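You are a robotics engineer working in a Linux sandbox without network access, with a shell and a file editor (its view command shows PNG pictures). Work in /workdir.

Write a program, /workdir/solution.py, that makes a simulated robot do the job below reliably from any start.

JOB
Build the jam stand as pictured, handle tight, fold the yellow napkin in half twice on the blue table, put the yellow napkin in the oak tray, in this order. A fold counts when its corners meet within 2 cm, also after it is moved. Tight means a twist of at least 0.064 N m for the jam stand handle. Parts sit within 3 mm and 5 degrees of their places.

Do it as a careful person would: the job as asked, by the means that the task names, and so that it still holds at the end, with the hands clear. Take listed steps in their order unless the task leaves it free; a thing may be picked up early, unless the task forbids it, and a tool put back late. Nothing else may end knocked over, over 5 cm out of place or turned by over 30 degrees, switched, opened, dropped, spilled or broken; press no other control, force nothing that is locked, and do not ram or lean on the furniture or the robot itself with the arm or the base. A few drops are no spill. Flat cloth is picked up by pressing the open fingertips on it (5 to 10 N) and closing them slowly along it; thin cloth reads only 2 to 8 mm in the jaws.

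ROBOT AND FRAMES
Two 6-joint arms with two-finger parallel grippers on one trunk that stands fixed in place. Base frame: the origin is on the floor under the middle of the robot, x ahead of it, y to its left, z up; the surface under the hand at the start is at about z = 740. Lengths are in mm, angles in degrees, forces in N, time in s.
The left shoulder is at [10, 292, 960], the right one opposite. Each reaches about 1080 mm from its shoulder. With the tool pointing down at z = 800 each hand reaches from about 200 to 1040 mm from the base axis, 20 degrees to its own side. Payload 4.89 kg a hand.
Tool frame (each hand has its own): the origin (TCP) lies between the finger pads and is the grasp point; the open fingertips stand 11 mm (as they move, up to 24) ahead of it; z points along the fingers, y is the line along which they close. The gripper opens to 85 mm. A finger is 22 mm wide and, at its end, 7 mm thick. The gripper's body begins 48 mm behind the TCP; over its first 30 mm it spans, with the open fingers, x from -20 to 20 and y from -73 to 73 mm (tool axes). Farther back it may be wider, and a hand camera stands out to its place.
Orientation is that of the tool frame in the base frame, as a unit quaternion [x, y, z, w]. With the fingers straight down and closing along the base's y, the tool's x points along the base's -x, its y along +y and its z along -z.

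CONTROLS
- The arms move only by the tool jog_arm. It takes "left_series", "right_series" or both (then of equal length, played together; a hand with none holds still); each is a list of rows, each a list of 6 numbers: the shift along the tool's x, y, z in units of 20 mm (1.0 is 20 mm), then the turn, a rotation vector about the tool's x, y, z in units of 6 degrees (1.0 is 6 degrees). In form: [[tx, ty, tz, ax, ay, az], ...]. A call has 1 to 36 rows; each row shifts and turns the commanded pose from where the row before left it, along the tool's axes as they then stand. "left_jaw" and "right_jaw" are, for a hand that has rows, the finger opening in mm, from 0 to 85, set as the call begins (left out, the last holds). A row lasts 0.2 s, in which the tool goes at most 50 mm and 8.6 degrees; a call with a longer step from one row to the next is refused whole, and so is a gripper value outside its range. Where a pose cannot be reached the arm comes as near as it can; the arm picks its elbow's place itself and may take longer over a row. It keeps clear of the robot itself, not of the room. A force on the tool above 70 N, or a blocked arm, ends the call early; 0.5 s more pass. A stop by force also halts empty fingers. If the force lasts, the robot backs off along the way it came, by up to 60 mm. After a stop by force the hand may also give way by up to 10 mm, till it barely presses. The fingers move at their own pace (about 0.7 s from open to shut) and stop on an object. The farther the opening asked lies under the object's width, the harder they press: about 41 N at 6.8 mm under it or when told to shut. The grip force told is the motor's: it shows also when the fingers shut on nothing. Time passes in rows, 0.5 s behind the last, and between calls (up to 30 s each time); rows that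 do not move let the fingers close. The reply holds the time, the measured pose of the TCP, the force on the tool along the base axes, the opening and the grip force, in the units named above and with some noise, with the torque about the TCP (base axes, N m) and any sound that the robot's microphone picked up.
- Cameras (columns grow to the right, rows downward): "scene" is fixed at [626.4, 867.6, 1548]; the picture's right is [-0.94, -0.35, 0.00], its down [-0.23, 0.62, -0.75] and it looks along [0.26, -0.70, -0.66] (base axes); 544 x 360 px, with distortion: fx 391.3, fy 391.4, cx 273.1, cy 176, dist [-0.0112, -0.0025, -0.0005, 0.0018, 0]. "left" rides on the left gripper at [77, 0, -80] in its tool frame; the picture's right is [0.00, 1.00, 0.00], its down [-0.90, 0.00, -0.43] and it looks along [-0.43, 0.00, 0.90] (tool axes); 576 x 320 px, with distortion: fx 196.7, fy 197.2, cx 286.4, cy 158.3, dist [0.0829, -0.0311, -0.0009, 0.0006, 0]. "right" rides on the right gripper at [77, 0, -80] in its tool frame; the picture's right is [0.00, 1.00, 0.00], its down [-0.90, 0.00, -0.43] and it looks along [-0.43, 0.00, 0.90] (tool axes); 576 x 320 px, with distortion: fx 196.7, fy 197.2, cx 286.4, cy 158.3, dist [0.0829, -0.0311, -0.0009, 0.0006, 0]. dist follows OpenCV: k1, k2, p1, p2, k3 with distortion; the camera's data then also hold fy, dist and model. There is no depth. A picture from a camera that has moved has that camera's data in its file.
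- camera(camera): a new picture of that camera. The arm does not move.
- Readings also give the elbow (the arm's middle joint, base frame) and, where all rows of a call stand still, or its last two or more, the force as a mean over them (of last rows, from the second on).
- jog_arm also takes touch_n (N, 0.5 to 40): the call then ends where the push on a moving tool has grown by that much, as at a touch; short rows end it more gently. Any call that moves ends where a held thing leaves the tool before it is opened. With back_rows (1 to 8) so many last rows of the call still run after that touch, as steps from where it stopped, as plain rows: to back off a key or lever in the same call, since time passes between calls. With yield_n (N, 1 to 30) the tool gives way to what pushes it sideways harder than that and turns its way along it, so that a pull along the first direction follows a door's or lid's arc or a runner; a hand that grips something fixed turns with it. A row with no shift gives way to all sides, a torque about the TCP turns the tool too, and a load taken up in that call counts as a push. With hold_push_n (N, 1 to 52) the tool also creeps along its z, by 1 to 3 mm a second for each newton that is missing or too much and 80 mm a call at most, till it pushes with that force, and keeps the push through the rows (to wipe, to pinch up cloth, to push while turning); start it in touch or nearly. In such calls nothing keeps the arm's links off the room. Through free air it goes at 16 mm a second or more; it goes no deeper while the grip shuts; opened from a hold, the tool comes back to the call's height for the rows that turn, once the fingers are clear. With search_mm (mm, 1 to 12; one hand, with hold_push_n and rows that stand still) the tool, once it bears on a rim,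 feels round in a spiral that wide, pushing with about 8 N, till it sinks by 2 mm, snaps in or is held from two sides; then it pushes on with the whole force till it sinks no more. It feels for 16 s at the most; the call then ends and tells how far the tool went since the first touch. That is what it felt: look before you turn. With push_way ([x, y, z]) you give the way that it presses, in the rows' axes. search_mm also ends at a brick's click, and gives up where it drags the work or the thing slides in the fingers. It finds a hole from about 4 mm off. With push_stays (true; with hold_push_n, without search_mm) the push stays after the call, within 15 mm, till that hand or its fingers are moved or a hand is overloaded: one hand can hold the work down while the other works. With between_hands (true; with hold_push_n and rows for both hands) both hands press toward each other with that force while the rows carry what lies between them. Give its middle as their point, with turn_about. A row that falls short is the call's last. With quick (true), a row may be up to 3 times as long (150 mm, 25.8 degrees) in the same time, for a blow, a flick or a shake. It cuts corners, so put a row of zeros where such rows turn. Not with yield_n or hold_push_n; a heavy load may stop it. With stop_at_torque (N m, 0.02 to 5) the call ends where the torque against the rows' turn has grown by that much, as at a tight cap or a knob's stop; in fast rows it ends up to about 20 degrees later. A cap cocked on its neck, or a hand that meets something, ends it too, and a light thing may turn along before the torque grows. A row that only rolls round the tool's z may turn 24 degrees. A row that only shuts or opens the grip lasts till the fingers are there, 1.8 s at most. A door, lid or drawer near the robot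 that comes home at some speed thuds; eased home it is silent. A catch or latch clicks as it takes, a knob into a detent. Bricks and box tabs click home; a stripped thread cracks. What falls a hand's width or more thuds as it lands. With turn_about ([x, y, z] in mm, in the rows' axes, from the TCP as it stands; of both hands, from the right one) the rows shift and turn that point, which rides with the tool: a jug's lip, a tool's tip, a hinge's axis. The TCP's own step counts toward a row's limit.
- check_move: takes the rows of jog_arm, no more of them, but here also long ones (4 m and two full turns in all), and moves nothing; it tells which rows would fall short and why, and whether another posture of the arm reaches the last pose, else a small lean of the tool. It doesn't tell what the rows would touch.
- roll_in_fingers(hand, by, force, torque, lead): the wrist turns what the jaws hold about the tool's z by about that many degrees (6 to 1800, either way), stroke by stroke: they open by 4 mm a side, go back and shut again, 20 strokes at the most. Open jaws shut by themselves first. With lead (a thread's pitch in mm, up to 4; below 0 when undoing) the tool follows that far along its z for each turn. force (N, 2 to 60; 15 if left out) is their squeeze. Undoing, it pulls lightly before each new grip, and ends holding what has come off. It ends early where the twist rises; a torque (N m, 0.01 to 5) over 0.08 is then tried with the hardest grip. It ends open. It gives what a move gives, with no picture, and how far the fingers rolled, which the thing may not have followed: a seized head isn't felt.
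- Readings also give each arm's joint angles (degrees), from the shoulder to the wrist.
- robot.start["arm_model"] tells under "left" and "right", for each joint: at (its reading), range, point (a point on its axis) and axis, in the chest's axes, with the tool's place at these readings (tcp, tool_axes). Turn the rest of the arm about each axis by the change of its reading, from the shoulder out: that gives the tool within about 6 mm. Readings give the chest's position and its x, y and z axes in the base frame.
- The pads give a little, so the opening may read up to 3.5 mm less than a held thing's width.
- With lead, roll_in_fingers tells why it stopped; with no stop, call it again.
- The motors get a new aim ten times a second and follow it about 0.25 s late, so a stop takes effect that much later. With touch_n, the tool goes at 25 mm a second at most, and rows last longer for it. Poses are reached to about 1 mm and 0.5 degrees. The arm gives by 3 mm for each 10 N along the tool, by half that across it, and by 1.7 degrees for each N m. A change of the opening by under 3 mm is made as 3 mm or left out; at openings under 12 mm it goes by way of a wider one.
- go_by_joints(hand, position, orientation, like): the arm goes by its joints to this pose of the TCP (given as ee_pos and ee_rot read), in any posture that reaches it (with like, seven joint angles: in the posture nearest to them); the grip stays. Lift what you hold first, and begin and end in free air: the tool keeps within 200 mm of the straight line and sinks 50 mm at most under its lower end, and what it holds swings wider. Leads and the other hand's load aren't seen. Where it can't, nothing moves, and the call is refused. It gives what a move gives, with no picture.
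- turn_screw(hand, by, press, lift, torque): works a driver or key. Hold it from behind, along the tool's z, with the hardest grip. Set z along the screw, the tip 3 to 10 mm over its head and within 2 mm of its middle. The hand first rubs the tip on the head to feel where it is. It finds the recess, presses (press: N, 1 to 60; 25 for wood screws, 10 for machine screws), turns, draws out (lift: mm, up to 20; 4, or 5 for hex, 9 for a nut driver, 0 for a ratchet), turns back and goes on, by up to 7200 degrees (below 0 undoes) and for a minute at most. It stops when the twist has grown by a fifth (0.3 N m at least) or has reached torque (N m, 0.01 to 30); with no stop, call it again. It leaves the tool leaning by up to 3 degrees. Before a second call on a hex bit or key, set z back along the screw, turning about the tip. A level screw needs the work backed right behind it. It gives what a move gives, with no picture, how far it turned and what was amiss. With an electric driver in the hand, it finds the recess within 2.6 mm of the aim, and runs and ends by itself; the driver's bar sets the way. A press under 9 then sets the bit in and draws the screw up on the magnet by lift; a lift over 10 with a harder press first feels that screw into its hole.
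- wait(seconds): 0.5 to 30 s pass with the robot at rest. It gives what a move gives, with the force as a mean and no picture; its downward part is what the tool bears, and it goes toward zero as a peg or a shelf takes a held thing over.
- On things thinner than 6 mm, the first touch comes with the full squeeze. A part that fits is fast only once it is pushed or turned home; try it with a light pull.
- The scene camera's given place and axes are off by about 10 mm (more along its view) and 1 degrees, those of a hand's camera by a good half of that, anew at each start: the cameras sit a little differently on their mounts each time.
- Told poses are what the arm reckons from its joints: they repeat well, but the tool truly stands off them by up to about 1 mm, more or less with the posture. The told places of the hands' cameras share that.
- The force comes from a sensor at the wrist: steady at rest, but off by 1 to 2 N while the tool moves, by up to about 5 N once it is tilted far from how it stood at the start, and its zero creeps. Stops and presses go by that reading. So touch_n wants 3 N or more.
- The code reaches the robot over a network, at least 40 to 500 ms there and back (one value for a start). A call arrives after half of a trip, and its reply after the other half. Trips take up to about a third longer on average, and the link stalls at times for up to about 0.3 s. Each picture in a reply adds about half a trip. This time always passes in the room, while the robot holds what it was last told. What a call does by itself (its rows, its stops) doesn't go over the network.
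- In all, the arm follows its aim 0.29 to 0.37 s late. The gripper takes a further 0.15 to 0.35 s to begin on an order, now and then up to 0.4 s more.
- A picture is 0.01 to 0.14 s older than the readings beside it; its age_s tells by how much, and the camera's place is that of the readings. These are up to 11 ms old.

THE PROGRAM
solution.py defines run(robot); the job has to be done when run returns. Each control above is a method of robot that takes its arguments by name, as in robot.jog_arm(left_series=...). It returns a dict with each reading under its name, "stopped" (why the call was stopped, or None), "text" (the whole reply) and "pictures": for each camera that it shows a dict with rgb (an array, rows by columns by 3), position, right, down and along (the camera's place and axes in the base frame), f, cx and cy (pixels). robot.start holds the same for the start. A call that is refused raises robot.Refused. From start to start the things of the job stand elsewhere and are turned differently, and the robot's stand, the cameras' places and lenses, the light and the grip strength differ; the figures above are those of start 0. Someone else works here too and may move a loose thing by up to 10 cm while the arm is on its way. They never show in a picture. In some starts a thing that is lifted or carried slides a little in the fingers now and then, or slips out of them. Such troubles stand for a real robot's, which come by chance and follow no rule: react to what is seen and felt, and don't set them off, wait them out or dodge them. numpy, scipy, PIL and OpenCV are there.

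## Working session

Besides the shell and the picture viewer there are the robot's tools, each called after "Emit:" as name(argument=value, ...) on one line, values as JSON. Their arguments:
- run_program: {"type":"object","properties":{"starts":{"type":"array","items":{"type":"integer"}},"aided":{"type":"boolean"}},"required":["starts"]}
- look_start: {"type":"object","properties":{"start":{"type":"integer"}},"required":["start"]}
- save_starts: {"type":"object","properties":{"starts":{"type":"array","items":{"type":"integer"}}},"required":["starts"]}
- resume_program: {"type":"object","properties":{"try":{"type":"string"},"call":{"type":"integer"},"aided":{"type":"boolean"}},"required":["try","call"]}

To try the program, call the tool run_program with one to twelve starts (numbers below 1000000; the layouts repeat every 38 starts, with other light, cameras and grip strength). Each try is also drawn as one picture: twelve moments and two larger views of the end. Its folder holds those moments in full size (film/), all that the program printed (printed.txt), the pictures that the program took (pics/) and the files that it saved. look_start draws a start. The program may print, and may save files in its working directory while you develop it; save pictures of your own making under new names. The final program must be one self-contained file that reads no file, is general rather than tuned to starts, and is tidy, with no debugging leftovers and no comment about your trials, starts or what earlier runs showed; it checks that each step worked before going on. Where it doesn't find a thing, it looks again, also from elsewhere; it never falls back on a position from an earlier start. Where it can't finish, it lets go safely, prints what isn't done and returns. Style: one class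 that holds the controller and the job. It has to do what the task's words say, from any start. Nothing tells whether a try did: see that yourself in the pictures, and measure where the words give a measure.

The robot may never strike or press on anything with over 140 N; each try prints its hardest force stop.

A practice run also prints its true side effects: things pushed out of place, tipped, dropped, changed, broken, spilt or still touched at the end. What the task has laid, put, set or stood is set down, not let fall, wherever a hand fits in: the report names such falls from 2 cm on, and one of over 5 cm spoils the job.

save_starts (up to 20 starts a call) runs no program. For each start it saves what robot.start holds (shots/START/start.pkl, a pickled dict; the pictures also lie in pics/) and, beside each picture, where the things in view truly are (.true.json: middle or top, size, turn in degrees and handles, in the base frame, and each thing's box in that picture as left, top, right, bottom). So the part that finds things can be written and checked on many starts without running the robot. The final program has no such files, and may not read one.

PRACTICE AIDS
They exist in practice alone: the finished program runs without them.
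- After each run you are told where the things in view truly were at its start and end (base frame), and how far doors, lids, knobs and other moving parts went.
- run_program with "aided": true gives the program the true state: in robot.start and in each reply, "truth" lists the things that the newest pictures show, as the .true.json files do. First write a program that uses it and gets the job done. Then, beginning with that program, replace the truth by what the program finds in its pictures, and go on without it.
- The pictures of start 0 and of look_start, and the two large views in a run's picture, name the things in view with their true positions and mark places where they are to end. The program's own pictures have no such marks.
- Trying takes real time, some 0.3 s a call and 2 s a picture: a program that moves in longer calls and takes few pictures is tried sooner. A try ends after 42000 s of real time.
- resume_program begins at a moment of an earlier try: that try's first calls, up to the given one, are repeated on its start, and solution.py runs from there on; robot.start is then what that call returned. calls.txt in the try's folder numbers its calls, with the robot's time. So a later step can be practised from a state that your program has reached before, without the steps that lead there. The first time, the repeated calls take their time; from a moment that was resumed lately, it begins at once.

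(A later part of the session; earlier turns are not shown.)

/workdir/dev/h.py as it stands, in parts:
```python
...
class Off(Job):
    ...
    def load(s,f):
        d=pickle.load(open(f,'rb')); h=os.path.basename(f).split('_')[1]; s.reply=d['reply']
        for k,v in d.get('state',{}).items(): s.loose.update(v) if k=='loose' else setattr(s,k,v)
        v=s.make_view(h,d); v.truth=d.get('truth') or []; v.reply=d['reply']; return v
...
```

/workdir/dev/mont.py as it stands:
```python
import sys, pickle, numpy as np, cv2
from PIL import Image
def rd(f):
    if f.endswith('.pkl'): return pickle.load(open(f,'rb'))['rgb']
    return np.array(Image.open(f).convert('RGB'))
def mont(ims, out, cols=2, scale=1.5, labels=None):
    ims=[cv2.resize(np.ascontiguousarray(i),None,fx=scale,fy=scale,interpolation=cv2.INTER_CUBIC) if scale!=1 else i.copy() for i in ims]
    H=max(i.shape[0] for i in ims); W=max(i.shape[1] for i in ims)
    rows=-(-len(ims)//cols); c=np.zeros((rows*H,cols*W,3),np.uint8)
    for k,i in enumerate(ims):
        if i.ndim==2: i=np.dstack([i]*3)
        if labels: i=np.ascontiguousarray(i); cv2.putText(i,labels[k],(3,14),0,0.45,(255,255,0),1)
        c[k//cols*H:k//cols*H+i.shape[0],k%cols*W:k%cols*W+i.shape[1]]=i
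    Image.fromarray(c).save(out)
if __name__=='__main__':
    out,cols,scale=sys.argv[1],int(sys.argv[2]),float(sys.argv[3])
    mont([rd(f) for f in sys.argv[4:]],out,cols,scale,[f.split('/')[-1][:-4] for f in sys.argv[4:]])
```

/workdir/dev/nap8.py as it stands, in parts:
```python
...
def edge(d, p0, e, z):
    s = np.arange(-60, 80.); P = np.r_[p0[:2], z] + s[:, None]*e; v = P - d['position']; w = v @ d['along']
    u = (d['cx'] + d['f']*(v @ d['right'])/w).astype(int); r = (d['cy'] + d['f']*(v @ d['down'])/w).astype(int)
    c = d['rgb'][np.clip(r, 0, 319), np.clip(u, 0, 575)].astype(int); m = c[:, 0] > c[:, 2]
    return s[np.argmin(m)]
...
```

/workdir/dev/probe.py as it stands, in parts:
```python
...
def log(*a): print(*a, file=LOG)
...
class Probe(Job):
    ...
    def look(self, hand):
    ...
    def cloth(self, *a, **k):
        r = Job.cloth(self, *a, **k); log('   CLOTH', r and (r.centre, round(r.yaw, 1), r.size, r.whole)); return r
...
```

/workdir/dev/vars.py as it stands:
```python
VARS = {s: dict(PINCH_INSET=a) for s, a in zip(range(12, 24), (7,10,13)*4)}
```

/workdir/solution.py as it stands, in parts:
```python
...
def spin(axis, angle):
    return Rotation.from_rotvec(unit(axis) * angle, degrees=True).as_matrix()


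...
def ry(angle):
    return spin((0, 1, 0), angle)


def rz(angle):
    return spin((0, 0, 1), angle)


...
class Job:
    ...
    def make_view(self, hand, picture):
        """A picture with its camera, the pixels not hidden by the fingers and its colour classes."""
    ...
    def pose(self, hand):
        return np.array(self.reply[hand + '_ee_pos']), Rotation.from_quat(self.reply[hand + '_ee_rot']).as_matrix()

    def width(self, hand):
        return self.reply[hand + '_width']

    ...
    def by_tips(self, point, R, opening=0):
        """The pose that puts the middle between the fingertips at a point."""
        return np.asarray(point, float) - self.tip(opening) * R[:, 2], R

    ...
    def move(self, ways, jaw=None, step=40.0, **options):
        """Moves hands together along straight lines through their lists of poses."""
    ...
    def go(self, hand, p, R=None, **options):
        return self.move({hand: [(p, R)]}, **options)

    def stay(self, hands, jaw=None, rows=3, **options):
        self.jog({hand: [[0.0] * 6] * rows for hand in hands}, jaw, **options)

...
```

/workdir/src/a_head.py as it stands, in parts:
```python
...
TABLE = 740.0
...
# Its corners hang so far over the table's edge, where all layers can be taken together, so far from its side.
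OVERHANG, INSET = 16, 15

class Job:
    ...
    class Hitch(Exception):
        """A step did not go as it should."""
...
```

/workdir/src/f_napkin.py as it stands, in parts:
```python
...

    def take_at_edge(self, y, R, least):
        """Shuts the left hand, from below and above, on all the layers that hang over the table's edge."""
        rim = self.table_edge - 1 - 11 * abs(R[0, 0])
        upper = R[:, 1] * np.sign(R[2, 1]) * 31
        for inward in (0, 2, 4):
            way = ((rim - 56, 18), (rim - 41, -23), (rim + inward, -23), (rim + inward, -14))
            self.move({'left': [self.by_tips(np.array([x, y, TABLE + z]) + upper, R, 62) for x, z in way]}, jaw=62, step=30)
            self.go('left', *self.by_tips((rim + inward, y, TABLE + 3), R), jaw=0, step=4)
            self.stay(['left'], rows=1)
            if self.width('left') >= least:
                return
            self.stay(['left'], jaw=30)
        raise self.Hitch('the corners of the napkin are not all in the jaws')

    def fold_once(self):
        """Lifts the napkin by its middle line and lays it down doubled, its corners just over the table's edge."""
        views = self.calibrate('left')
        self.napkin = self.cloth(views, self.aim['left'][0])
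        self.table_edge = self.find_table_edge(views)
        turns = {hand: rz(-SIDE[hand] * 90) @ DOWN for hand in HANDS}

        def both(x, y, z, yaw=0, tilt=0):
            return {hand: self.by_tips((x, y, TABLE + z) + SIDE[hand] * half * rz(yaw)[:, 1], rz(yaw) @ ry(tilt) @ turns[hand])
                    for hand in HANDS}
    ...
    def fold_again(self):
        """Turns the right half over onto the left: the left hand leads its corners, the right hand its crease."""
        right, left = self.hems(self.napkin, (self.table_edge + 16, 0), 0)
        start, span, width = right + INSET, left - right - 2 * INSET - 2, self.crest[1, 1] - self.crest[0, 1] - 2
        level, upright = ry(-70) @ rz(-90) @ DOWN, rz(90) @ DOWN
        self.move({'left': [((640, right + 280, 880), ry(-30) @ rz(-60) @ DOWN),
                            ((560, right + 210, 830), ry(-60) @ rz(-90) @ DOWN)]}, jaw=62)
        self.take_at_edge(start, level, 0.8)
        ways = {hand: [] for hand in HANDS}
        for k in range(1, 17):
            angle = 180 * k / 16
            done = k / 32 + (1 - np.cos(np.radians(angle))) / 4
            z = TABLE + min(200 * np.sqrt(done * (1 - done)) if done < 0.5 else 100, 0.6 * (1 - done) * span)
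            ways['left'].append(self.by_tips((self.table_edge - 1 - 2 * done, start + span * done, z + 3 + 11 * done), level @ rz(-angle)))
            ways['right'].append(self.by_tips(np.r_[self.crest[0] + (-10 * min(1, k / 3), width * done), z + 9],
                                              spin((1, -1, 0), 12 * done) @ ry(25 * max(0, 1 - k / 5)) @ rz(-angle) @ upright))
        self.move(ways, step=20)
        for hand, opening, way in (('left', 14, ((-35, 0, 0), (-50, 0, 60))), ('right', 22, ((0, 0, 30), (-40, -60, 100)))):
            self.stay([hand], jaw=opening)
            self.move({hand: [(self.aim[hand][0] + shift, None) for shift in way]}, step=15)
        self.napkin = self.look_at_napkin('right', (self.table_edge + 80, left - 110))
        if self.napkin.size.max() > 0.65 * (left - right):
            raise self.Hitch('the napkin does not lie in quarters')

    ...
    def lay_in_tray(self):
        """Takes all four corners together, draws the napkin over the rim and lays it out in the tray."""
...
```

```bash
cd /workdir; python - <<'E'
p='src/f_napkin.py'; s=open(p).read()
old=s[s.index("    def take_at_edge"):s.index("    def fold_once")]
new='''    def take_at_edge(self, y, R, least):
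        """Shuts the left hand, from below and above, on all the layers that hang over the table's edge.

        The lower finger first feels for the side of the table, so that it can come up close beside it.
        """
        def lower_tip(x, z):
            return self.by_tips(np.array([x, y, TABLE + z]) + 31 * np.sign(R[2, 1]) * R[:, 1], R, 62)

        rim = self.table_edge - 11 * abs(R[0, 0])
        self.move({'left': [lower_tip(rim - 57, 18), lower_tip(rim - 42, -23), lower_tip(rim - 5, -23)]}, jaw=62, step=30)
        if self.go('left', *lower_tip(rim + 5, -23), step=1.5, touch_n=3):
            rim = (self.pose('left')[0] - lower_tip(0, -23)[0])[0]
        for gap in (EDGE_GAP, 1):
            self.move({'left': [lower_tip(rim - gap, -23), lower_tip(rim - gap, -14)]})
            self.go('left', *self.by_tips((rim - gap, y, TABLE + 3), R), jaw=0, step=4)
            self.stay(['left'], rows=1)
            if self.width('left') >= least:
                return
            self.stay(['left'], jaw=30)
            self.move({'left': [lower_tip(rim - 57, 18), lower_tip(rim - 42, -23)]}, jaw=62, step=30)
        raise self.Hitch('the corners of the napkin are not all in the jaws')

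'''
s=s.replace(old,new); open(p,'w').write(s)
p='src/a_head.py'; s=open(p).read()
s=s.replace("OVERHANG, INSET = 16, 15","OVERHANG, INSET, EDGE_GAP = 16, 15, 2.5"); open(p,'w').write(s)
E
cat > dev/x5.py <<'E'
def run(robot):
    import os
    d = pickle.load(open('/workdir/runs/023_start20/p051_right_look_at_napkin-fold_again.pkl','rb'))
    d40 = pickle.load(open('/workdir/runs/023_start20/p040_left_look_at_napkin-fold_once.pkl','rb'))
    class R:
        start = dict(pickle.load(open('/workdir/shots/20/start.pkl','rb')), **{k: v for k, v in robot.start.items()})
        def __getattr__(s, k): return getattr(robot, k)
    j = Probe(R())
    for k, v in d['state'].items(): setattr(j, k, v)
    keep = j.reply; j.reply = d40['reply']; j.napkin = j.cloth([j.make_view('left', d40)], (683, 85)); j.reply = keep
    j.crest = np.array([[749.2, -134.4], [749.2, 184.3]])
    try:
        j.fold_again(); j.lay_in_tray()
    except Exception: log('FAILED', traceback.format_exc()); print(traceback.format_exc()[-300:])
E
cat src/[a-y]_*.py dev/probe.py dev/x5.py > solution.py; sed -n 36,44p runs/023_start20/calls.txt | cut -c1-150; grep -n "crest" runs/023_start20/solution.py | head; python -c "
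print(603-16+356.4/2-16)"; cat dev/res.sh
```

```text
36 65.7 s jog_arm
37 67.4 s jog_arm
38 69.1 s jog_arm
39 72.4 s jog_arm
40 72.5 s camera
41 76.7 s jog_arm
42 80.0 s jog_arm
43 81.9 s jog_arm
44 82.8 s jog_arm
153:        self.crest = None
1095:        crest = edge - OVERHANG + hang
1097:                          ([(edge - 27, y, hang - 66), (edge + 23, y, hang - 81, 0, 7), (crest - 76, y, 44, 0, 20),
1098:                            (crest, y, 9, 0, 25)], 15)):
1102:        self.crest = np.array([[crest, y - half], [crest, y + half]])
1113:        start, span, width = right + INSET, left - right - 2 * INSET - 2, self.crest[1, 1] - self.crest[0, 1] - 2
1124:            ways['right'].append(self.by_tips(np.r_[self.crest[0] + (-10 * min(1, k / 3), width * done), z + 9],
749.2
#!/bin/bash
for d in $(ls -d runs/$1_start* | sort -t t -k3 -n); do echo "== ${d#*start} $(grep VAR $d/log.txt) w: $(grep pinch $d/log.txt | sed 's/.* w \([0-9.]*\) .*/\1/' | tr '\n' ' ')"; grep -E "^RES" $d/log.txt | grep -vE "RES (${2:-fold1|press|laid2|shut}) " | tr -s ' ' | sed 's/\[ /[/g' | cut -c5-90;  grep -E "reach|blocked|stopped" $d/log.txt | sed 's/ F \[.*w [0-9.]* [0-9.]*//' | cut -c1-170 | head -2; done
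```

Emit:
resume_program(try="023_start20", call=39, aided=true)

```text
start 20: the program ran to its end; ended at 129 s after 28 calls; force stops 0; side effects: none; picture: runs/026_start20/film.png
truly, at the start (base frame, mm): jam stand base middle [674.0, -304.0, 755.0], turned -84.0 degrees; marmalade pot middle [790.0, -214.0, 770.0], turned -81.0 degrees; jam pot lid middle [877.0, -287.0, 754.0], turned -96.0 degrees; raspberry jam pot middle [781.0, -313.0, 770.0], turned -88.0 degrees; jam pot lid middle [868.0, -368.0, 754.0], turned -96.0 degrees; jam spoon middle [824.0, -443.0, 804.0], turned -107.0 degrees; jam spoon middle [874.0, -459.0, 804.0], turned -107.0 degrees; jam stand handle middle [999.0, -288.0, 751.0], turned 161.0 degrees; yellow napkin middle [835.0, 25.0, 741.0], its own corners [[637.0, 177.0, 741.0], [679.0, -172.0, 741.0], [1034.0, -129.0, 741.0], [991.0, 221.0, 741.0]], 99% lying open; blue table top [960.0, 20.0, 740.0], turned -90.0 degrees; napkin tray top [874.0, 410.0, 745.0], turned -108.0 degrees; spoon block middle [849.0, -451.0, 751.0], turned -107.0 degrees
truly, at the end (base frame, mm): jam stand base middle [674.0, -304.0, 755.0], turned -84.0 degrees; marmalade pot middle [790.0, -214.0, 770.0], turned -81.0 degrees; jam pot lid middle [877.0, -287.0, 754.0], turned -96.0 degrees; raspberry jam pot middle [781.0, -313.0, 770.0], turned -88.0 degrees; jam pot lid middle [868.0, -368.0, 754.0], turned -96.0 degrees; jam spoon middle [824.0, -443.0, 804.0], turned -107.0 degrees; jam spoon middle [874.0, -459.0, 804.0], turned -107.0 degrees; jam stand handle middle [999.0, -288.0, 751.0], turned 161.0 degrees; yellow napkin middle [687.0, 150.0, 745.0], its own corners [[586.0, 209.0, 740.0], [650.0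, 272.0, 741.0], [618.0, 257.0, 741.0], [586.0, 207.0, 739.0]], 27% lying open; blue table top [960.0, 20.0, 740.0], turned -90.0 degrees; napkin tray top [874.0, 410.0, 745.0], turned -108.0 degrees; oak tray middle [874.0, 410.0, 757.0], turned -108.0 degrees
olution.py", line 1173, in lay_in_tray
    self.take_at_edge(y, R, 2.3)
    ~~~~~~~~~~~~~~~~~^^^^^^^^^^^
  File "solution.py", line 1092, in take_at_edge
    raise self.Hitch('the corners of the napkin are not all in the jaws')
<run_path>.Job.Hitch: the corners of the napkin are not all in the jaws
```

```bash
cd /workdir; head -18 runs/026_start20/log.txt | cut -c1-210; python dev/mont.py view/a.png 4 0.85 runs/026_start20/film/0*.png
```

```text
   CLOTH (array([683. ,  25.8, 742. ]), 0.0, array([160.6, 350. ]), np.True_)
1 L 76.6 fold_again [560.1, 59.6, 830.0] F [2.2, -2.6, 0.7] w 62.4 0.0  
2 L 79.7 take_at_edge<fold_again [591.0, -136.1, 751.3] F [0.9, -3.7, 0.1] w 62.4 0.0  
3 L 81.0 take_at_edge<fold_again [592.8, -136.8, 751.9] F [0.6, -3.4, -0.2] w 62.4 0.5 stopped in row 4 (left hand): the force on the tool changed by as much as was asked; the commanded pose now li 
4 L 82.3 take_at_edge<fold_again [590.8, -136.4, 761.0] F [1.8, -3.5, -0.7] w 62.4 0.1  
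5 L 84.2 take_at_edge<fold_again [573.9, -136.4, 751.2] F [4.3, -3.9, 0.2] w 2.1 43.0  
6 L 85.1 take_at_edge<fold_again [574.0, -136.4, 751.3] F [4.46, -3.7, 0.38] w 2.1 42.9  
7 L 92.6 fold_again [582.2, 187.5, 762.5] F [18.2, -1.5, 1.1] w 2.1 42.8  
7 R 92.6 fold_again [729.9, 179.4, 774.8] F [-16.6, -3.5, 3.2] w 2.1 40.2  
8 L 95.3 fold_again [585.4, 188.2, 763.5] F [3.74, -3.51, 1.04] w 13.5 0.1  
9 L 97.8 fold_again [527.6, 187.0, 821.8] F [2.1, -3.7, -0.2] w 14.0 0.0  
10 R 99.5 fold_again [735.4, 178.4, 774.1] F [-0.37, 0.53, 0.23] w 22.1 0.1  
11 R 102.4 fold_again [694.9, 118.5, 873.8] F [-0.1, 0.4, -1.1] w 22.1 0.1  
12 R 105.7 look_at_napkin<fold_again [732.6, 93.3, 954.2] F [-0.1, 0.6, 0.0] w 85.3 0.1  
13 LOOK right look_at_napkin<fold_again
   NAP spread 91 AD 2 BC 35 [[586, 209, 740], [650, 272, 741], [618, 257, 741], [586, 207, 739]] 770.0
   CLOTH (array([693.5, 161.3, 742. ]), 0.0, array([181.8, 201.5]), np.True_)
14 R 108.2 find_tray<lay_in_tray [815.9, 82.6, 1092.5] F [0.7, 1.0, -3.1] w 85.3 0.1  
```

View /workdir/view/a.png

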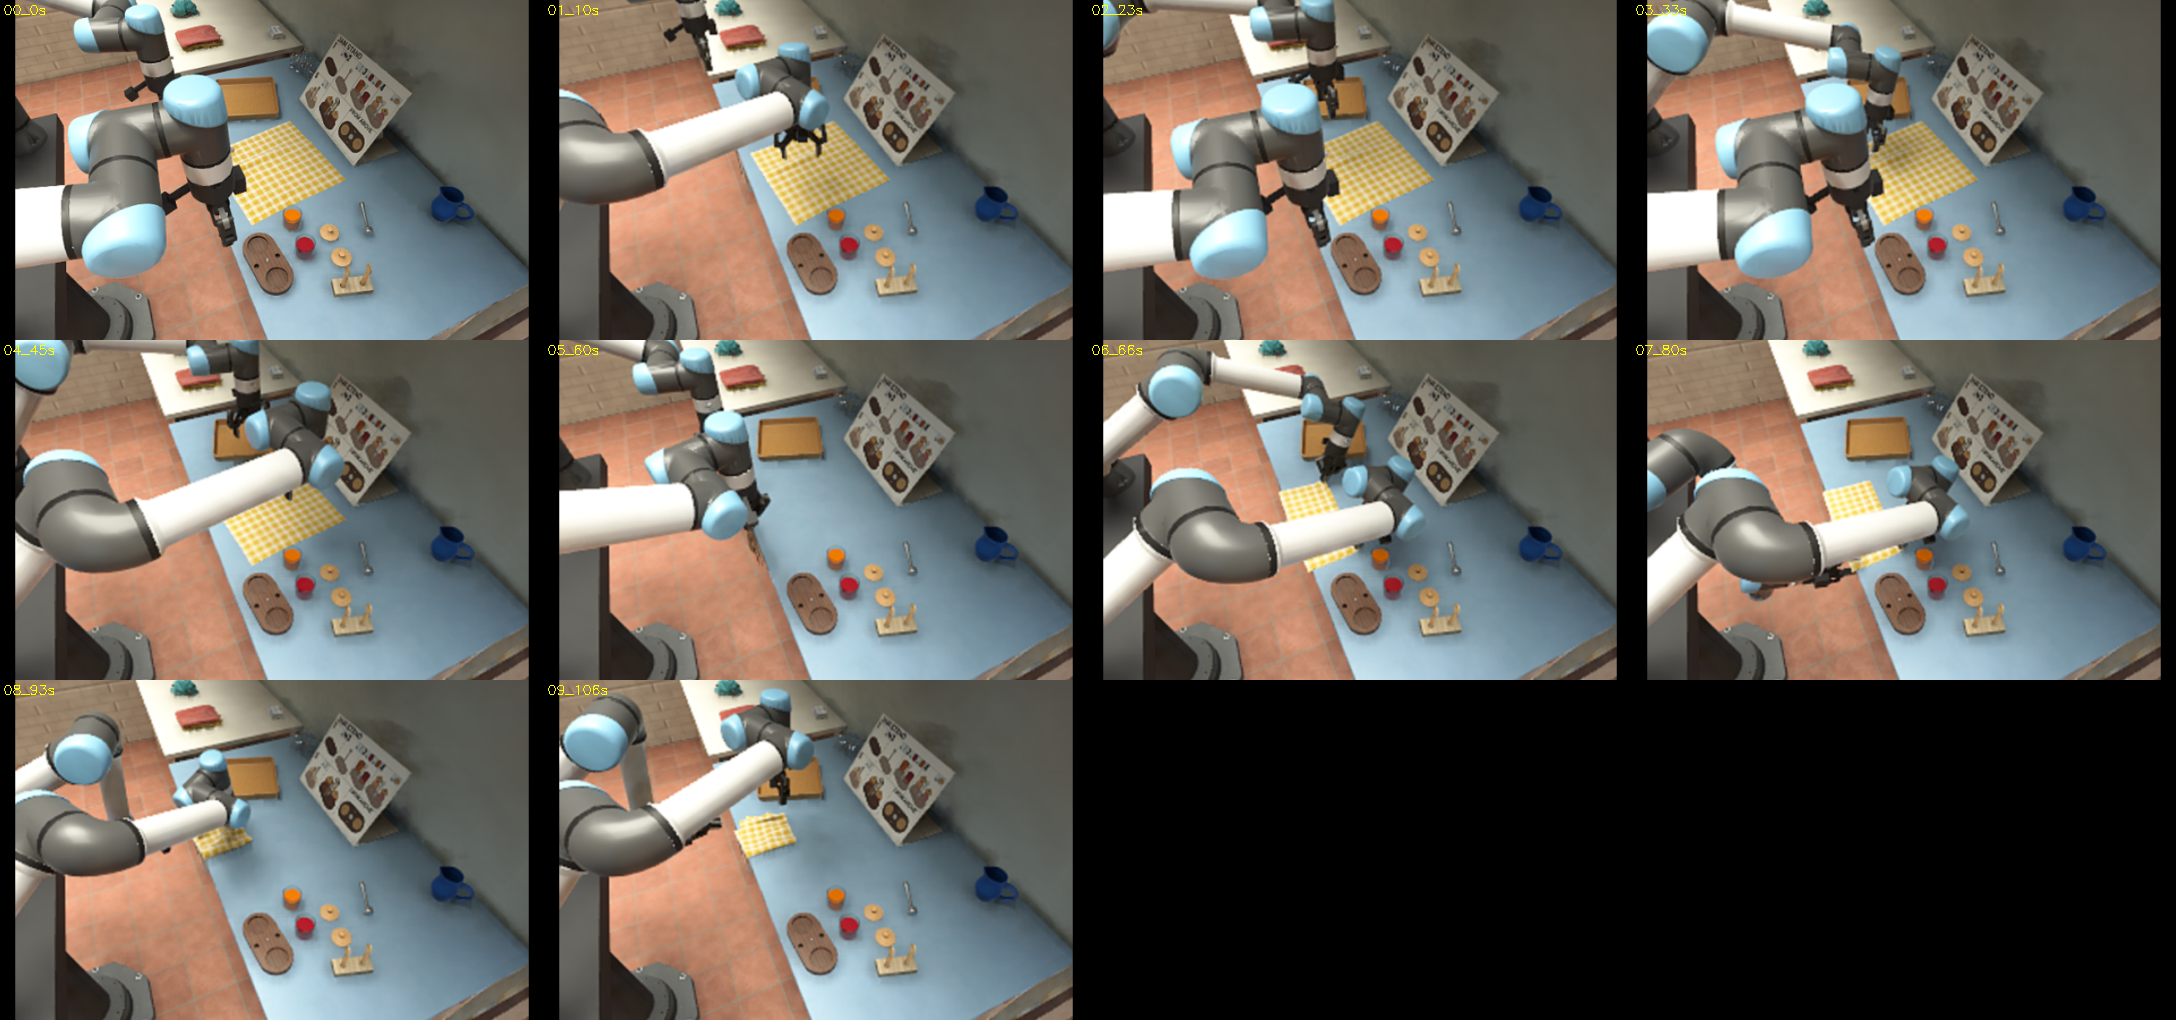

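```bash
cd /workdir
grep -h -E " R .* fold_again " runs/02[13]_*/log.txt | grep -v "w 2[12]\." | sed 's/.*F//' | tr '\n' ';'; cat > dev/x5.py <<'E'
class Exp(Probe):
    def move(self, ways, *a, **k):
        if len(ways) == 2 and len(ways['left']) == 16:
            for n in range(0, 16, 2):
                Probe.move(self, {h: w[n:n+2] for h, w in ways.items()}, *a, **k)
                self.look('left'); self.look('right')
            raise self.Hitch('done')
        return Probe.move(self, ways, *a, **k)
def run(robot):
    d = pickle.load(open('/workdir/runs/023_start20/p051_right_look_at_napkin-fold_again.pkl','rb'))
    d40 = pickle.load(open('/workdir/runs/023_start20/p040_left_look_at_napkin-fold_once.pkl','rb'))
    class R:
        start = dict(pickle.load(open('/workdir/shots/20/start.pkl','rb')), **{k: v for k, v in robot.start.items()})
        def __getattr__(s, k): return getattr(robot, k)
    j = Exp(R())
    for k, v in d['state'].items(): setattr(j, k, v)
    keep = j.reply; j.reply = d40['reply']; j.napkin = j.cloth([j.make_view('left', d40)], (683, 85)); j.reply = keep
    j.crest = np.array([[749.2, -134.4], [749.2, 184.3]])
    try:
        j.fold_again(); j.lay_in_tray()
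    except j.Hitch as e: log(e)
E
cat src/[a-y]_*.py dev/probe.py dev/x5.py > solution.py
```

```text
 [-0.4, 0.0, 0.5] w 2.1 22.0  ; [0.0, 0.8, -0.2] w 2.0 40.6  ; [-1.2, 0.9, 0.9] w 1.9 35.4  ; [-0.2, -0.4, 2.1] w 2.0 32.2  ; [-0.4, -0.4, 0.2] w 2.0 35.4  ; [0.5, -1.3, 2.0] w 2.0 42.8  ; [1.3, 0.8, 1.0] w 2.0 39.6  ; [1.0, 0.4, 1.3] w 2.0 40.4  ; [-0.5, -0.8, -0.1] w 1.9 33.5  ; [0.2, -0.6, 0.4] w 2.0 35.8  ; [-0.1, -0.2, -1.1] w 2.0 33.5  ; [-0.3, -1.1, 1.4] w 1.6 41.8  ; [-0.4, -0.1, 0.9] w 2.0 29.0  ; [-0.1, -0.5, 0.0] w 2.1 20.4  ; [0.6, 0.4, 0.7] w 1.9 29.7  ; [-16.2, -2.6, 1.0] w 2.1 39.9  ; [-4.0, -0.9, 3.9] w 1.9 30.2  ; [0.4, -2.0, -0.2] w 2.0 32.3  ; [0.0, -0.1, 1.1] w 1.9 40.2  ;
```

Emit:
resume_program(try="023_start20", call=39, aided=true)

```text
start 20: the program ran to its end; ended at 102 s after 30 calls; force stops 0; side effects: tea napkin is still touched; picture: runs/027_start20/film.png
truly, at the start (base frame, mm): jam stand base middle [674.0, -304.0, 755.0], turned -84.0 degrees; marmalade pot middle [790.0, -214.0, 770.0], turned -81.0 degrees; jam pot lid middle [877.0, -287.0, 754.0], turned -96.0 degrees; raspberry jam pot middle [781.0, -313.0, 770.0], turned -88.0 degrees; jam pot lid middle [868.0, -368.0, 754.0], turned -96.0 degrees; jam spoon middle [824.0, -443.0, 804.0], turned -107.0 degrees; jam spoon middle [874.0, -459.0, 804.0], turned -107.0 degrees; jam stand handle middle [999.0, -288.0, 751.0], turned 161.0 degrees; yellow napkin middle [835.0, 25.0, 741.0], its own corners [[637.0, 177.0, 741.0], [679.0, -172.0, 741.0], [1034.0, -129.0, 741.0], [991.0, 221.0, 741.0]], 99% lying open; blue table top [960.0, 20.0, 740.0], turned -90.0 degrees; napkin tray top [874.0, 410.0, 745.0], turned -108.0 degrees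; spoon block middle [849.0, -451.0, 751.0], turned -107.0 degrees
truly, at the end (base frame, mm): jam stand base middle [674.0, -304.0, 755.0], turned -84.0 degrees; marmalade pot middle [790.0, -214.0, 770.0], turned -81.0 degrees; jam pot lid middle [877.0, -287.0, 754.0], turned -96.0 degrees; raspberry jam pot middle [781.0, -313.0, 770.0], turned -88.0 degrees; jam pot lid middle [868.0, -368.0, 754.0], turned -96.0 degrees; jam spoon middle [824.0, -443.0, 804.0], turned -107.0 degrees; jam spoon middle [874.0, -459.0, 804.0], turned -107.0 degrees; jam stand handle middle [999.0, -288.0, 751.0], turned 161.0 degrees; yellow napkin middle [679.0, 134.0, 747.0], its own corners [[583.0, 197.0, 739.0], [587.0, 200.0, 759.0], [587.0, 207.0, 760.0], [583.0, 195.0, 738.0]], 23% lying open; blue table top [960.0, 20.0, 740.0], turned -90.0 degrees; napkin tray top [874.0, 410.0, 745.0], turned -108.0 degrees; oak tray middle [874.0, 410.0, 757.0], turned -108.0 degrees; leaflet middle [1184.0, 121.0, 873.0], turned -90.0 degrees
```

```bash
cd /workdir; grep -E "fold_again |NAP" runs/027_start20/log.txt | grep -v LOOK | uniq | cut -c1-150; python dev/mont.py view/a.png 4 0.85 runs/027_start20/p*left*.pkl runs/027_start20/p*right*.pkl
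```

```text
1 L 76.5 fold_again [559.5, 59.7, 830.0] F [1.9, -2.9, 0.7] w 62.4 0.0  
2 L 79.6 take_at_edge<fold_again [592.5, -136.6, 752.1] F [0.8, -3.5, -0.2] w 62.4 0.0  
3 L 80.7 take_at_edge<fold_again [592.9, -136.9, 752.4] F [1.0, -3.6, 0.5] w 62.4 0.1 stopped in row 3 (left hand): the force on the tool changed by a
4 L 82.0 take_at_edge<fold_again [590.6, -136.5, 761.0] F [1.9, -3.6, -0.1] w 62.4 0.2  
5 L 83.9 take_at_edge<fold_again [574.5, -136.5, 751.1] F [4.3, -3.1, -0.1] w 2.1 42.5  
6 L 84.8 take_at_edge<fold_again [574.5, -136.5, 751.2] F [4.26, -3.38, 0.05] w 2.1 43.1  
7 L 86.7 fold_again [578.1, -110.8, 807.7] F [2.4, -3.6, -0.1] w 2.1 43.2  
7 R 86.7 fold_again [748.1, -109.0, 828.0] F [0.8, -0.2, 0.8] w 2.1 39.2  
   NAP spread 339 AD 2 BC 3 [[586, 203, 739], [589, -125, 811], [589, -128, 811], [586, 201, 738]] 819.0
   NAP spread 339 AD 2 BC 3 [[586, 203, 739], [589, -125, 810], [589, -128, 811], [586, 201, 738]] 819.0
10 L 88.9 fold_again [579.6, -72.4, 832.8] F [4.1, -3.9, -0.2] w 2.1 43.1  
10 R 88.9 fold_again [740.5, -71.8, 852.8] F [-1.8, 0.2, -0.1] w 2.1 39.2  
   NAP spread 303 AD 2 BC 3 [[585, 200, 739], [593, -83, 840], [593, -85, 842], [585, 198, 738]] 843.0
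   NAP spread 304 AD 2 BC 4 [[585, 200, 739], [593, -83, 840], [593, -86, 842], [585, 198, 738]] 843.0
13 L 91.1 fold_again [579.3, -25.6, 850.3] F [8.3, -3.6, 0.8] w 2.1 42.9  
13 R 91.1 fold_again [736.8, -27.7, 867.6] F [-6.5, -0.4, -1.1] w 2.1 39.9  
   NAP spread 263 AD 2 BC 4 [[584, 198, 739], [593, -31, 861], [594, -33, 864], [584, 196, 738]] 864.0
16 L 93.2 fold_again [579.8, 25.6, 854.2] F [12.1, -3.4, 0.9] w 2.1 42.5  
16 R 93.2 fold_again [736.4, 23.0, 869.0] F [-10.9, -0.8, -1.0] w 2.1 40.0  
   NAP spread 216 AD 2 BC 5 [[584, 197, 739], [594, 26, 865], [595, 26, 870], [584, 195, 738]] 870.0
19 L 95.3 fold_again [579.1, 75.9, 825.1] F [14.6, -2.9, 1.2] w 2.1 42.8  
19 R 95.3 fold_again [735.9, 71.3, 839.3] F [-13.2, -1.1, -1.1] w 2.1 39.5  
   NAP spread 152 AD 2 BC 5 [[584, 197, 739], [592, 82, 834], [594, 83, 839], [584, 195, 738]] 839.0
22 L 97.5 fold_again [578.5, 122.4, 798.3] F [19.0, -1.8, 1.2] w 2.1 42.6  
22 R 97.5 fold_again [735.3, 116.8, 811.2] F [-17.4, -2.2, -1.1] w 2.1 39.5  
   NAP spread 93 AD 2 BC 6 [[584, 197, 739], [590, 133, 804], [592, 136, 809], [584, 195, 738]] 809.0
   NAP spread 93 AD 2 BC 7 [[584, 197, 739], [590, 132, 804], [592, 136, 809], [584, 195, 738]] 809.0
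25 L 99.6 fold_again [578.7, 159.7, 777.3] F [24.4, -1.2, 1.4] w 2.1 42.8  
25 R 99.6 fold_again [734.6, 153.9, 788.8] F [-23.4, -3.2, -1.1] w 2.1 39.0  
   NAP spread 47 AD 2 BC 7 [[584, 197, 739], [589, 173, 779], [590, 179, 782], [583, 195, 738]] 782.0
28 L 101.7 fold_again [578.9, 186.9, 762.2] F [30.2, -0.2, 0.7] w 2.1 42.6  
28 R 101.7 fold_again [733.2, 178.9, 773.1] F [-29.2, -3.6, -0.4] w 2.1 39.9  
   NAP spread 25 AD 2 BC 7 [[583, 197, 739], [587, 200, 759], [587, 207, 760], [583, 195, 738]] 775.0
```

View /workdir/view/a.png

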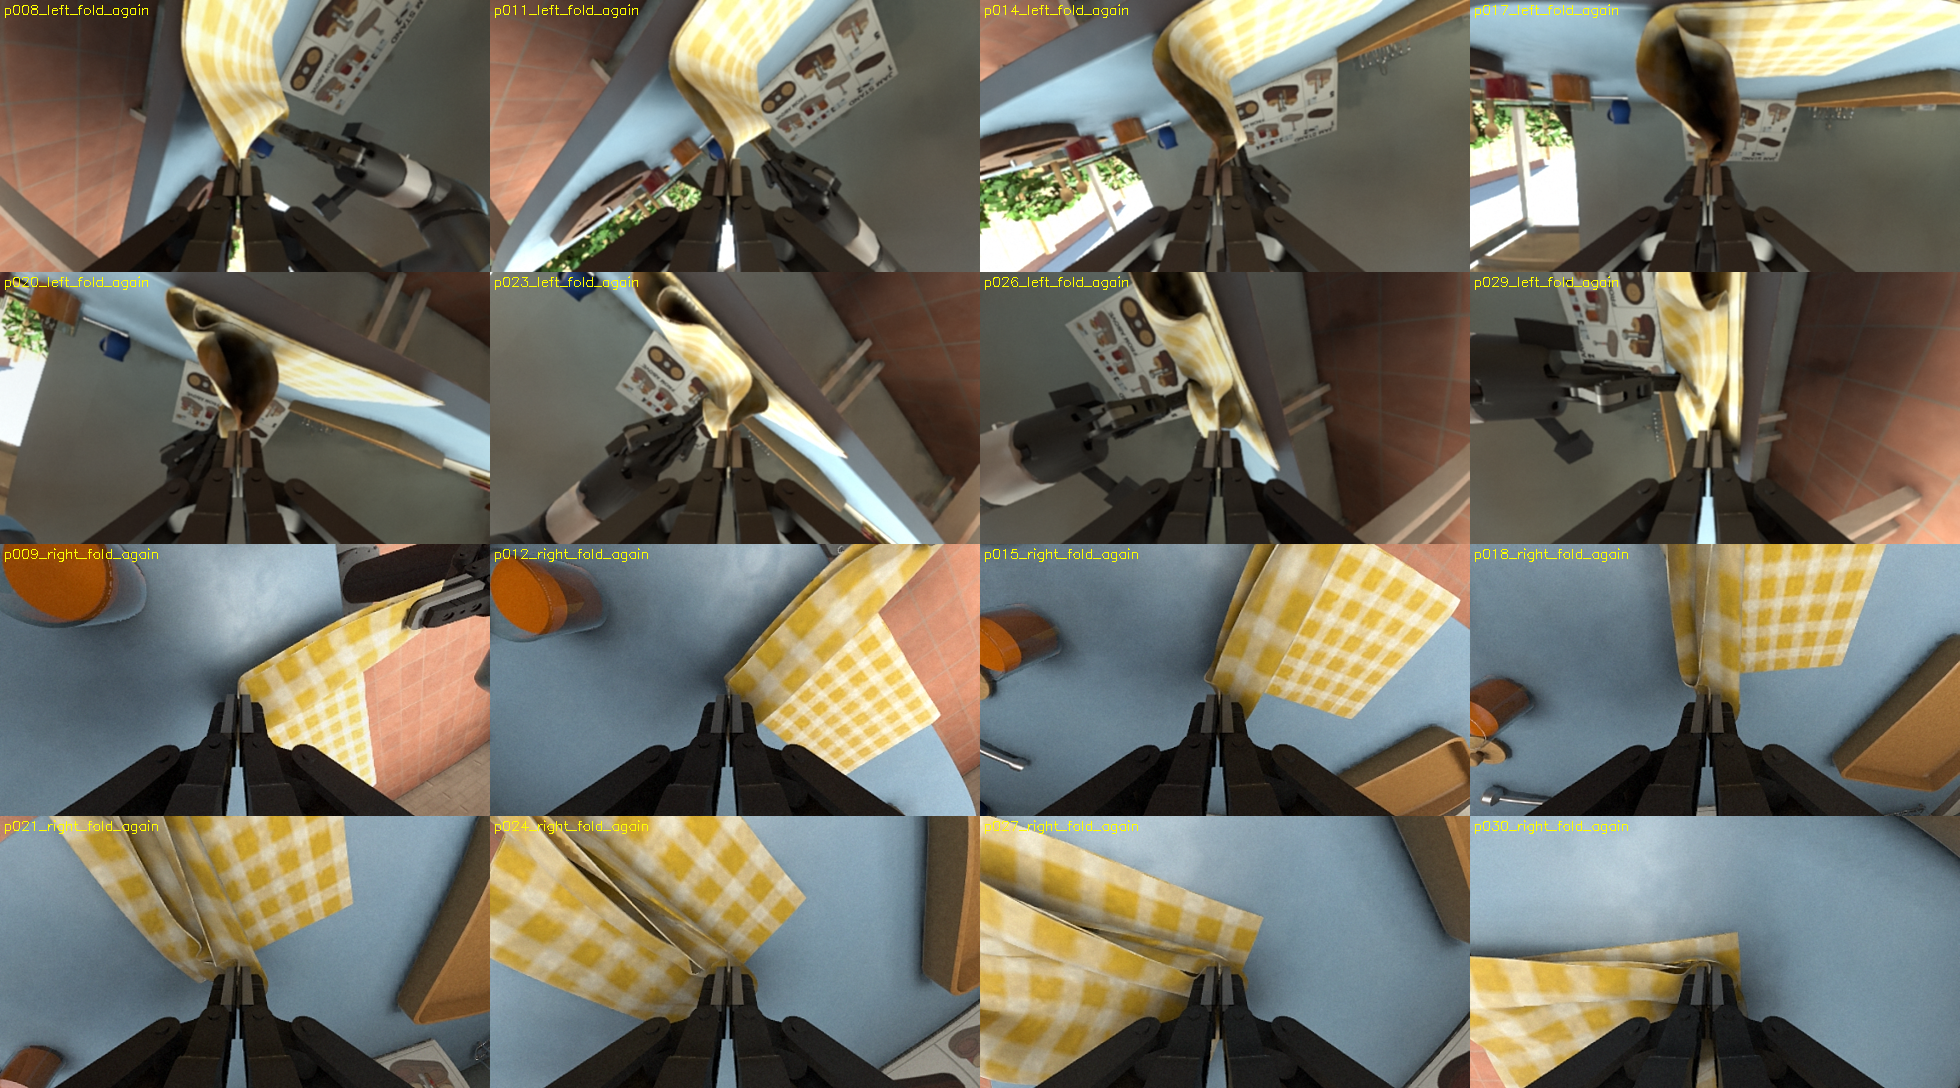

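```bash
cd /workdir; python - <<'E'
p='src/f_napkin.py'; s=open(p).read()
old=s[s.index("        for k in range(1, 17):"):s.index("        self.move(ways, step=20)")]
new='''        for k in range(1, 17):
            angle = 180 * k / 16
            done, bulge = k / 32 + (1 - np.cos(np.radians(angle))) / 4, np.sin(np.radians(angle))
            z = TABLE + min(200 * np.sqrt(done * (1 - done)) if done < 0.5 else 100, 0.6 * (1 - done) * span)
            ways['left'].append(self.by_tips((self.table_edge - 2 - done, start + span * done, z + 3 + 11 * done), level @ rz(-angle)))
            ways['right'].append(self.by_tips(np.r_[self.crest[0] + (-10 * min(1, k / 3) - SLACK * bulge, width * done), z + 9 + LIFT * bulge],
                                              spin((1, -1, 0), 12 * done) @ ry(25 * max(0, 1 - k / TILT)) @ rz(-angle) @ upright))
'''
s=s.replace(old,new); open(p,'w').write(s)
E
python - <<'E'
p='/workdir/dev/x5.py'; s=open(p).read()
s=s.replace("""            for n in range(0, 16, 2):
                Probe.move(self, {h: w[n:n+2] for h, w in ways.items()}, *a, **k)
                self.look('left'); self.look('right')
            raise self.Hitch('done')
""","""            for n in range(0, 16, 4):
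                Probe.move(self, {h: w[n:n+4] for h, w in ways.items()}, *a, **k)
                if n in (4, 12): self.look('right')
            return
""").replace("j.fold_again(); j.lay_in_tray()","j.fold_again()")
open(p,'w').write(s)
E
echo "SLACK, LIFT, TILT = 14, 12, 5" > dev/vars.py; cat src/[a-y]_*.py dev/probe.py dev/vars.py dev/x5.py > solution.py
```

```text
(no output)
```

Emit:
resume_program(try="023_start20", call=39, aided=true)

```text
start 20: the program ran to its end; ended at 108 s after 18 calls; force stops 0; side effects: none; picture: runs/028_start20/film.png
truly, at the start (base frame, mm): jam stand base middle [674.0, -304.0, 755.0], turned -84.0 degrees; marmalade pot middle [790.0, -214.0, 770.0], turned -81.0 degrees; jam pot lid middle [877.0, -287.0, 754.0], turned -96.0 degrees; raspberry jam pot middle [781.0, -313.0, 770.0], turned -88.0 degrees; jam pot lid middle [868.0, -368.0, 754.0], turned -96.0 degrees; jam spoon middle [824.0, -443.0, 804.0], turned -107.0 degrees; jam spoon middle [874.0, -459.0, 804.0], turned -107.0 degrees; jam stand handle middle [999.0, -288.0, 751.0], turned 161.0 degrees; yellow napkin middle [835.0, 25.0, 741.0], its own corners [[637.0, 177.0, 741.0], [679.0, -172.0, 741.0], [1034.0, -129.0, 741.0], [991.0, 221.0, 741.0]], 99% lying open; blue table top [960.0, 20.0, 740.0], turned -90.0 degrees; napkin tray top [874.0, 410.0, 745.0], turned -108.0 degrees; spoon block middle [849.0, -451.0, 751.0], turned -107.0 degrees
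truly, at the end (base frame, mm): jam stand base middle [674.0, -304.0, 755.0], turned -84.0 degrees; marmalade pot middle [790.0, -214.0, 770.0], turned -81.0 degrees; jam pot lid middle [877.0, -287.0, 754.0], turned -96.0 degrees; raspberry jam pot middle [781.0, -313.0, 770.0], turned -88.0 degrees; jam pot lid middle [868.0, -368.0, 754.0], turned -96.0 degrees; jam spoon middle [824.0, -443.0, 804.0], turned -107.0 degrees; jam spoon middle [874.0, -459.0, 804.0], turned -107.0 degrees; jam stand handle middle [999.0, -288.0, 751.0], turned 161.0 degrees; yellow napkin middle [670.0, 118.0, 743.0], its own corners [[585.0, 203.0, 738.0], [583.0, 201.0, 738.0], [583.0, 204.0, 741.0], [585.0, 201.0, 737.0]], 26% lying open; blue table top [960.0, 20.0, 740.0], turned -90.0 degrees; napkin tray top [874.0, 410.0, 745.0], turned -108.0 degrees; oak tray middle [874.0, 410.0, 757.0], turned -108.0 degrees
```

```bash
cd /workdir; grep -E " fold_again |NAP" runs/028_start20/log.txt | grep -v LOOK | uniq | cut -c1-150; python dev/mont.py view/a.png 3 1.1 runs/028_start20/p*right*.pkl
```

```text
1 L 76.5 fold_again [559.8, 59.1, 829.5] F [1.6, -2.8, 0.9] w 62.4 0.0  
7 L 87.9 fold_again [577.3, -71.8, 832.8] F [1.7, -4.0, -0.8] w 2.1 42.8  
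7 R 87.9 fold_again [730.3, -72.4, 862.4] F [0.3, -0.3, -0.4] w 2.1 39.9  
8 L 90.4 fold_again [578.0, 24.4, 853.6] F [2.6, -3.8, 0.0] w 2.1 42.5  
8 R 90.4 fold_again [723.1, 22.0, 881.3] F [-0.6, 0.3, -0.3] w 2.1 38.8  
   NAP spread 217 AD 2 BC 4 [[585, 199, 739], [592, 25, 865], [593, 25, 869], [585, 197, 738]] 871.0
10 L 93.1 fold_again [576.7, 122.1, 798.1] F [2.8, -3.2, 0.8] w 2.1 42.5  
10 R 93.1 fold_again [726.5, 116.4, 820.7] F [-1.2, 0.0, -0.9] w 2.1 39.9  
11 L 95.6 fold_again [576.5, 186.1, 762.8] F [1.3, -4.1, 0.0] w 2.1 43.0  
11 R 95.6 fold_again [735.9, 178.7, 772.9] F [-0.1, -0.1, -0.2] w 2.1 39.7  
   NAP spread 23 AD 2 BC 7 [[585, 203, 738], [585, 200, 759], [585, 207, 760], [585, 201, 738]] 765.0
13 L 97.5 fold_again [576.5, 186.0, 762.7] F [1.46, -4.13, 0.18] w 14.0 0.0  
14 L 100.0 fold_again [526.4, 186.3, 822.6] F [1.3, -3.9, -0.8] w 14.0 0.0  
15 R 101.9 fold_again [735.8, 178.6, 772.9] F [-0.14, 0.05, -0.52] w 22.1 0.1  
16 R 104.8 fold_again [696.2, 118.1, 873.5] F [0.1, 0.9, -1.2] w 22.1 0.0  
   NAP spread 5 AD 2 BC 4 [[585, 203, 738], [583, 201, 738], [583, 204, 741], [585, 201, 737]] 756.0
```

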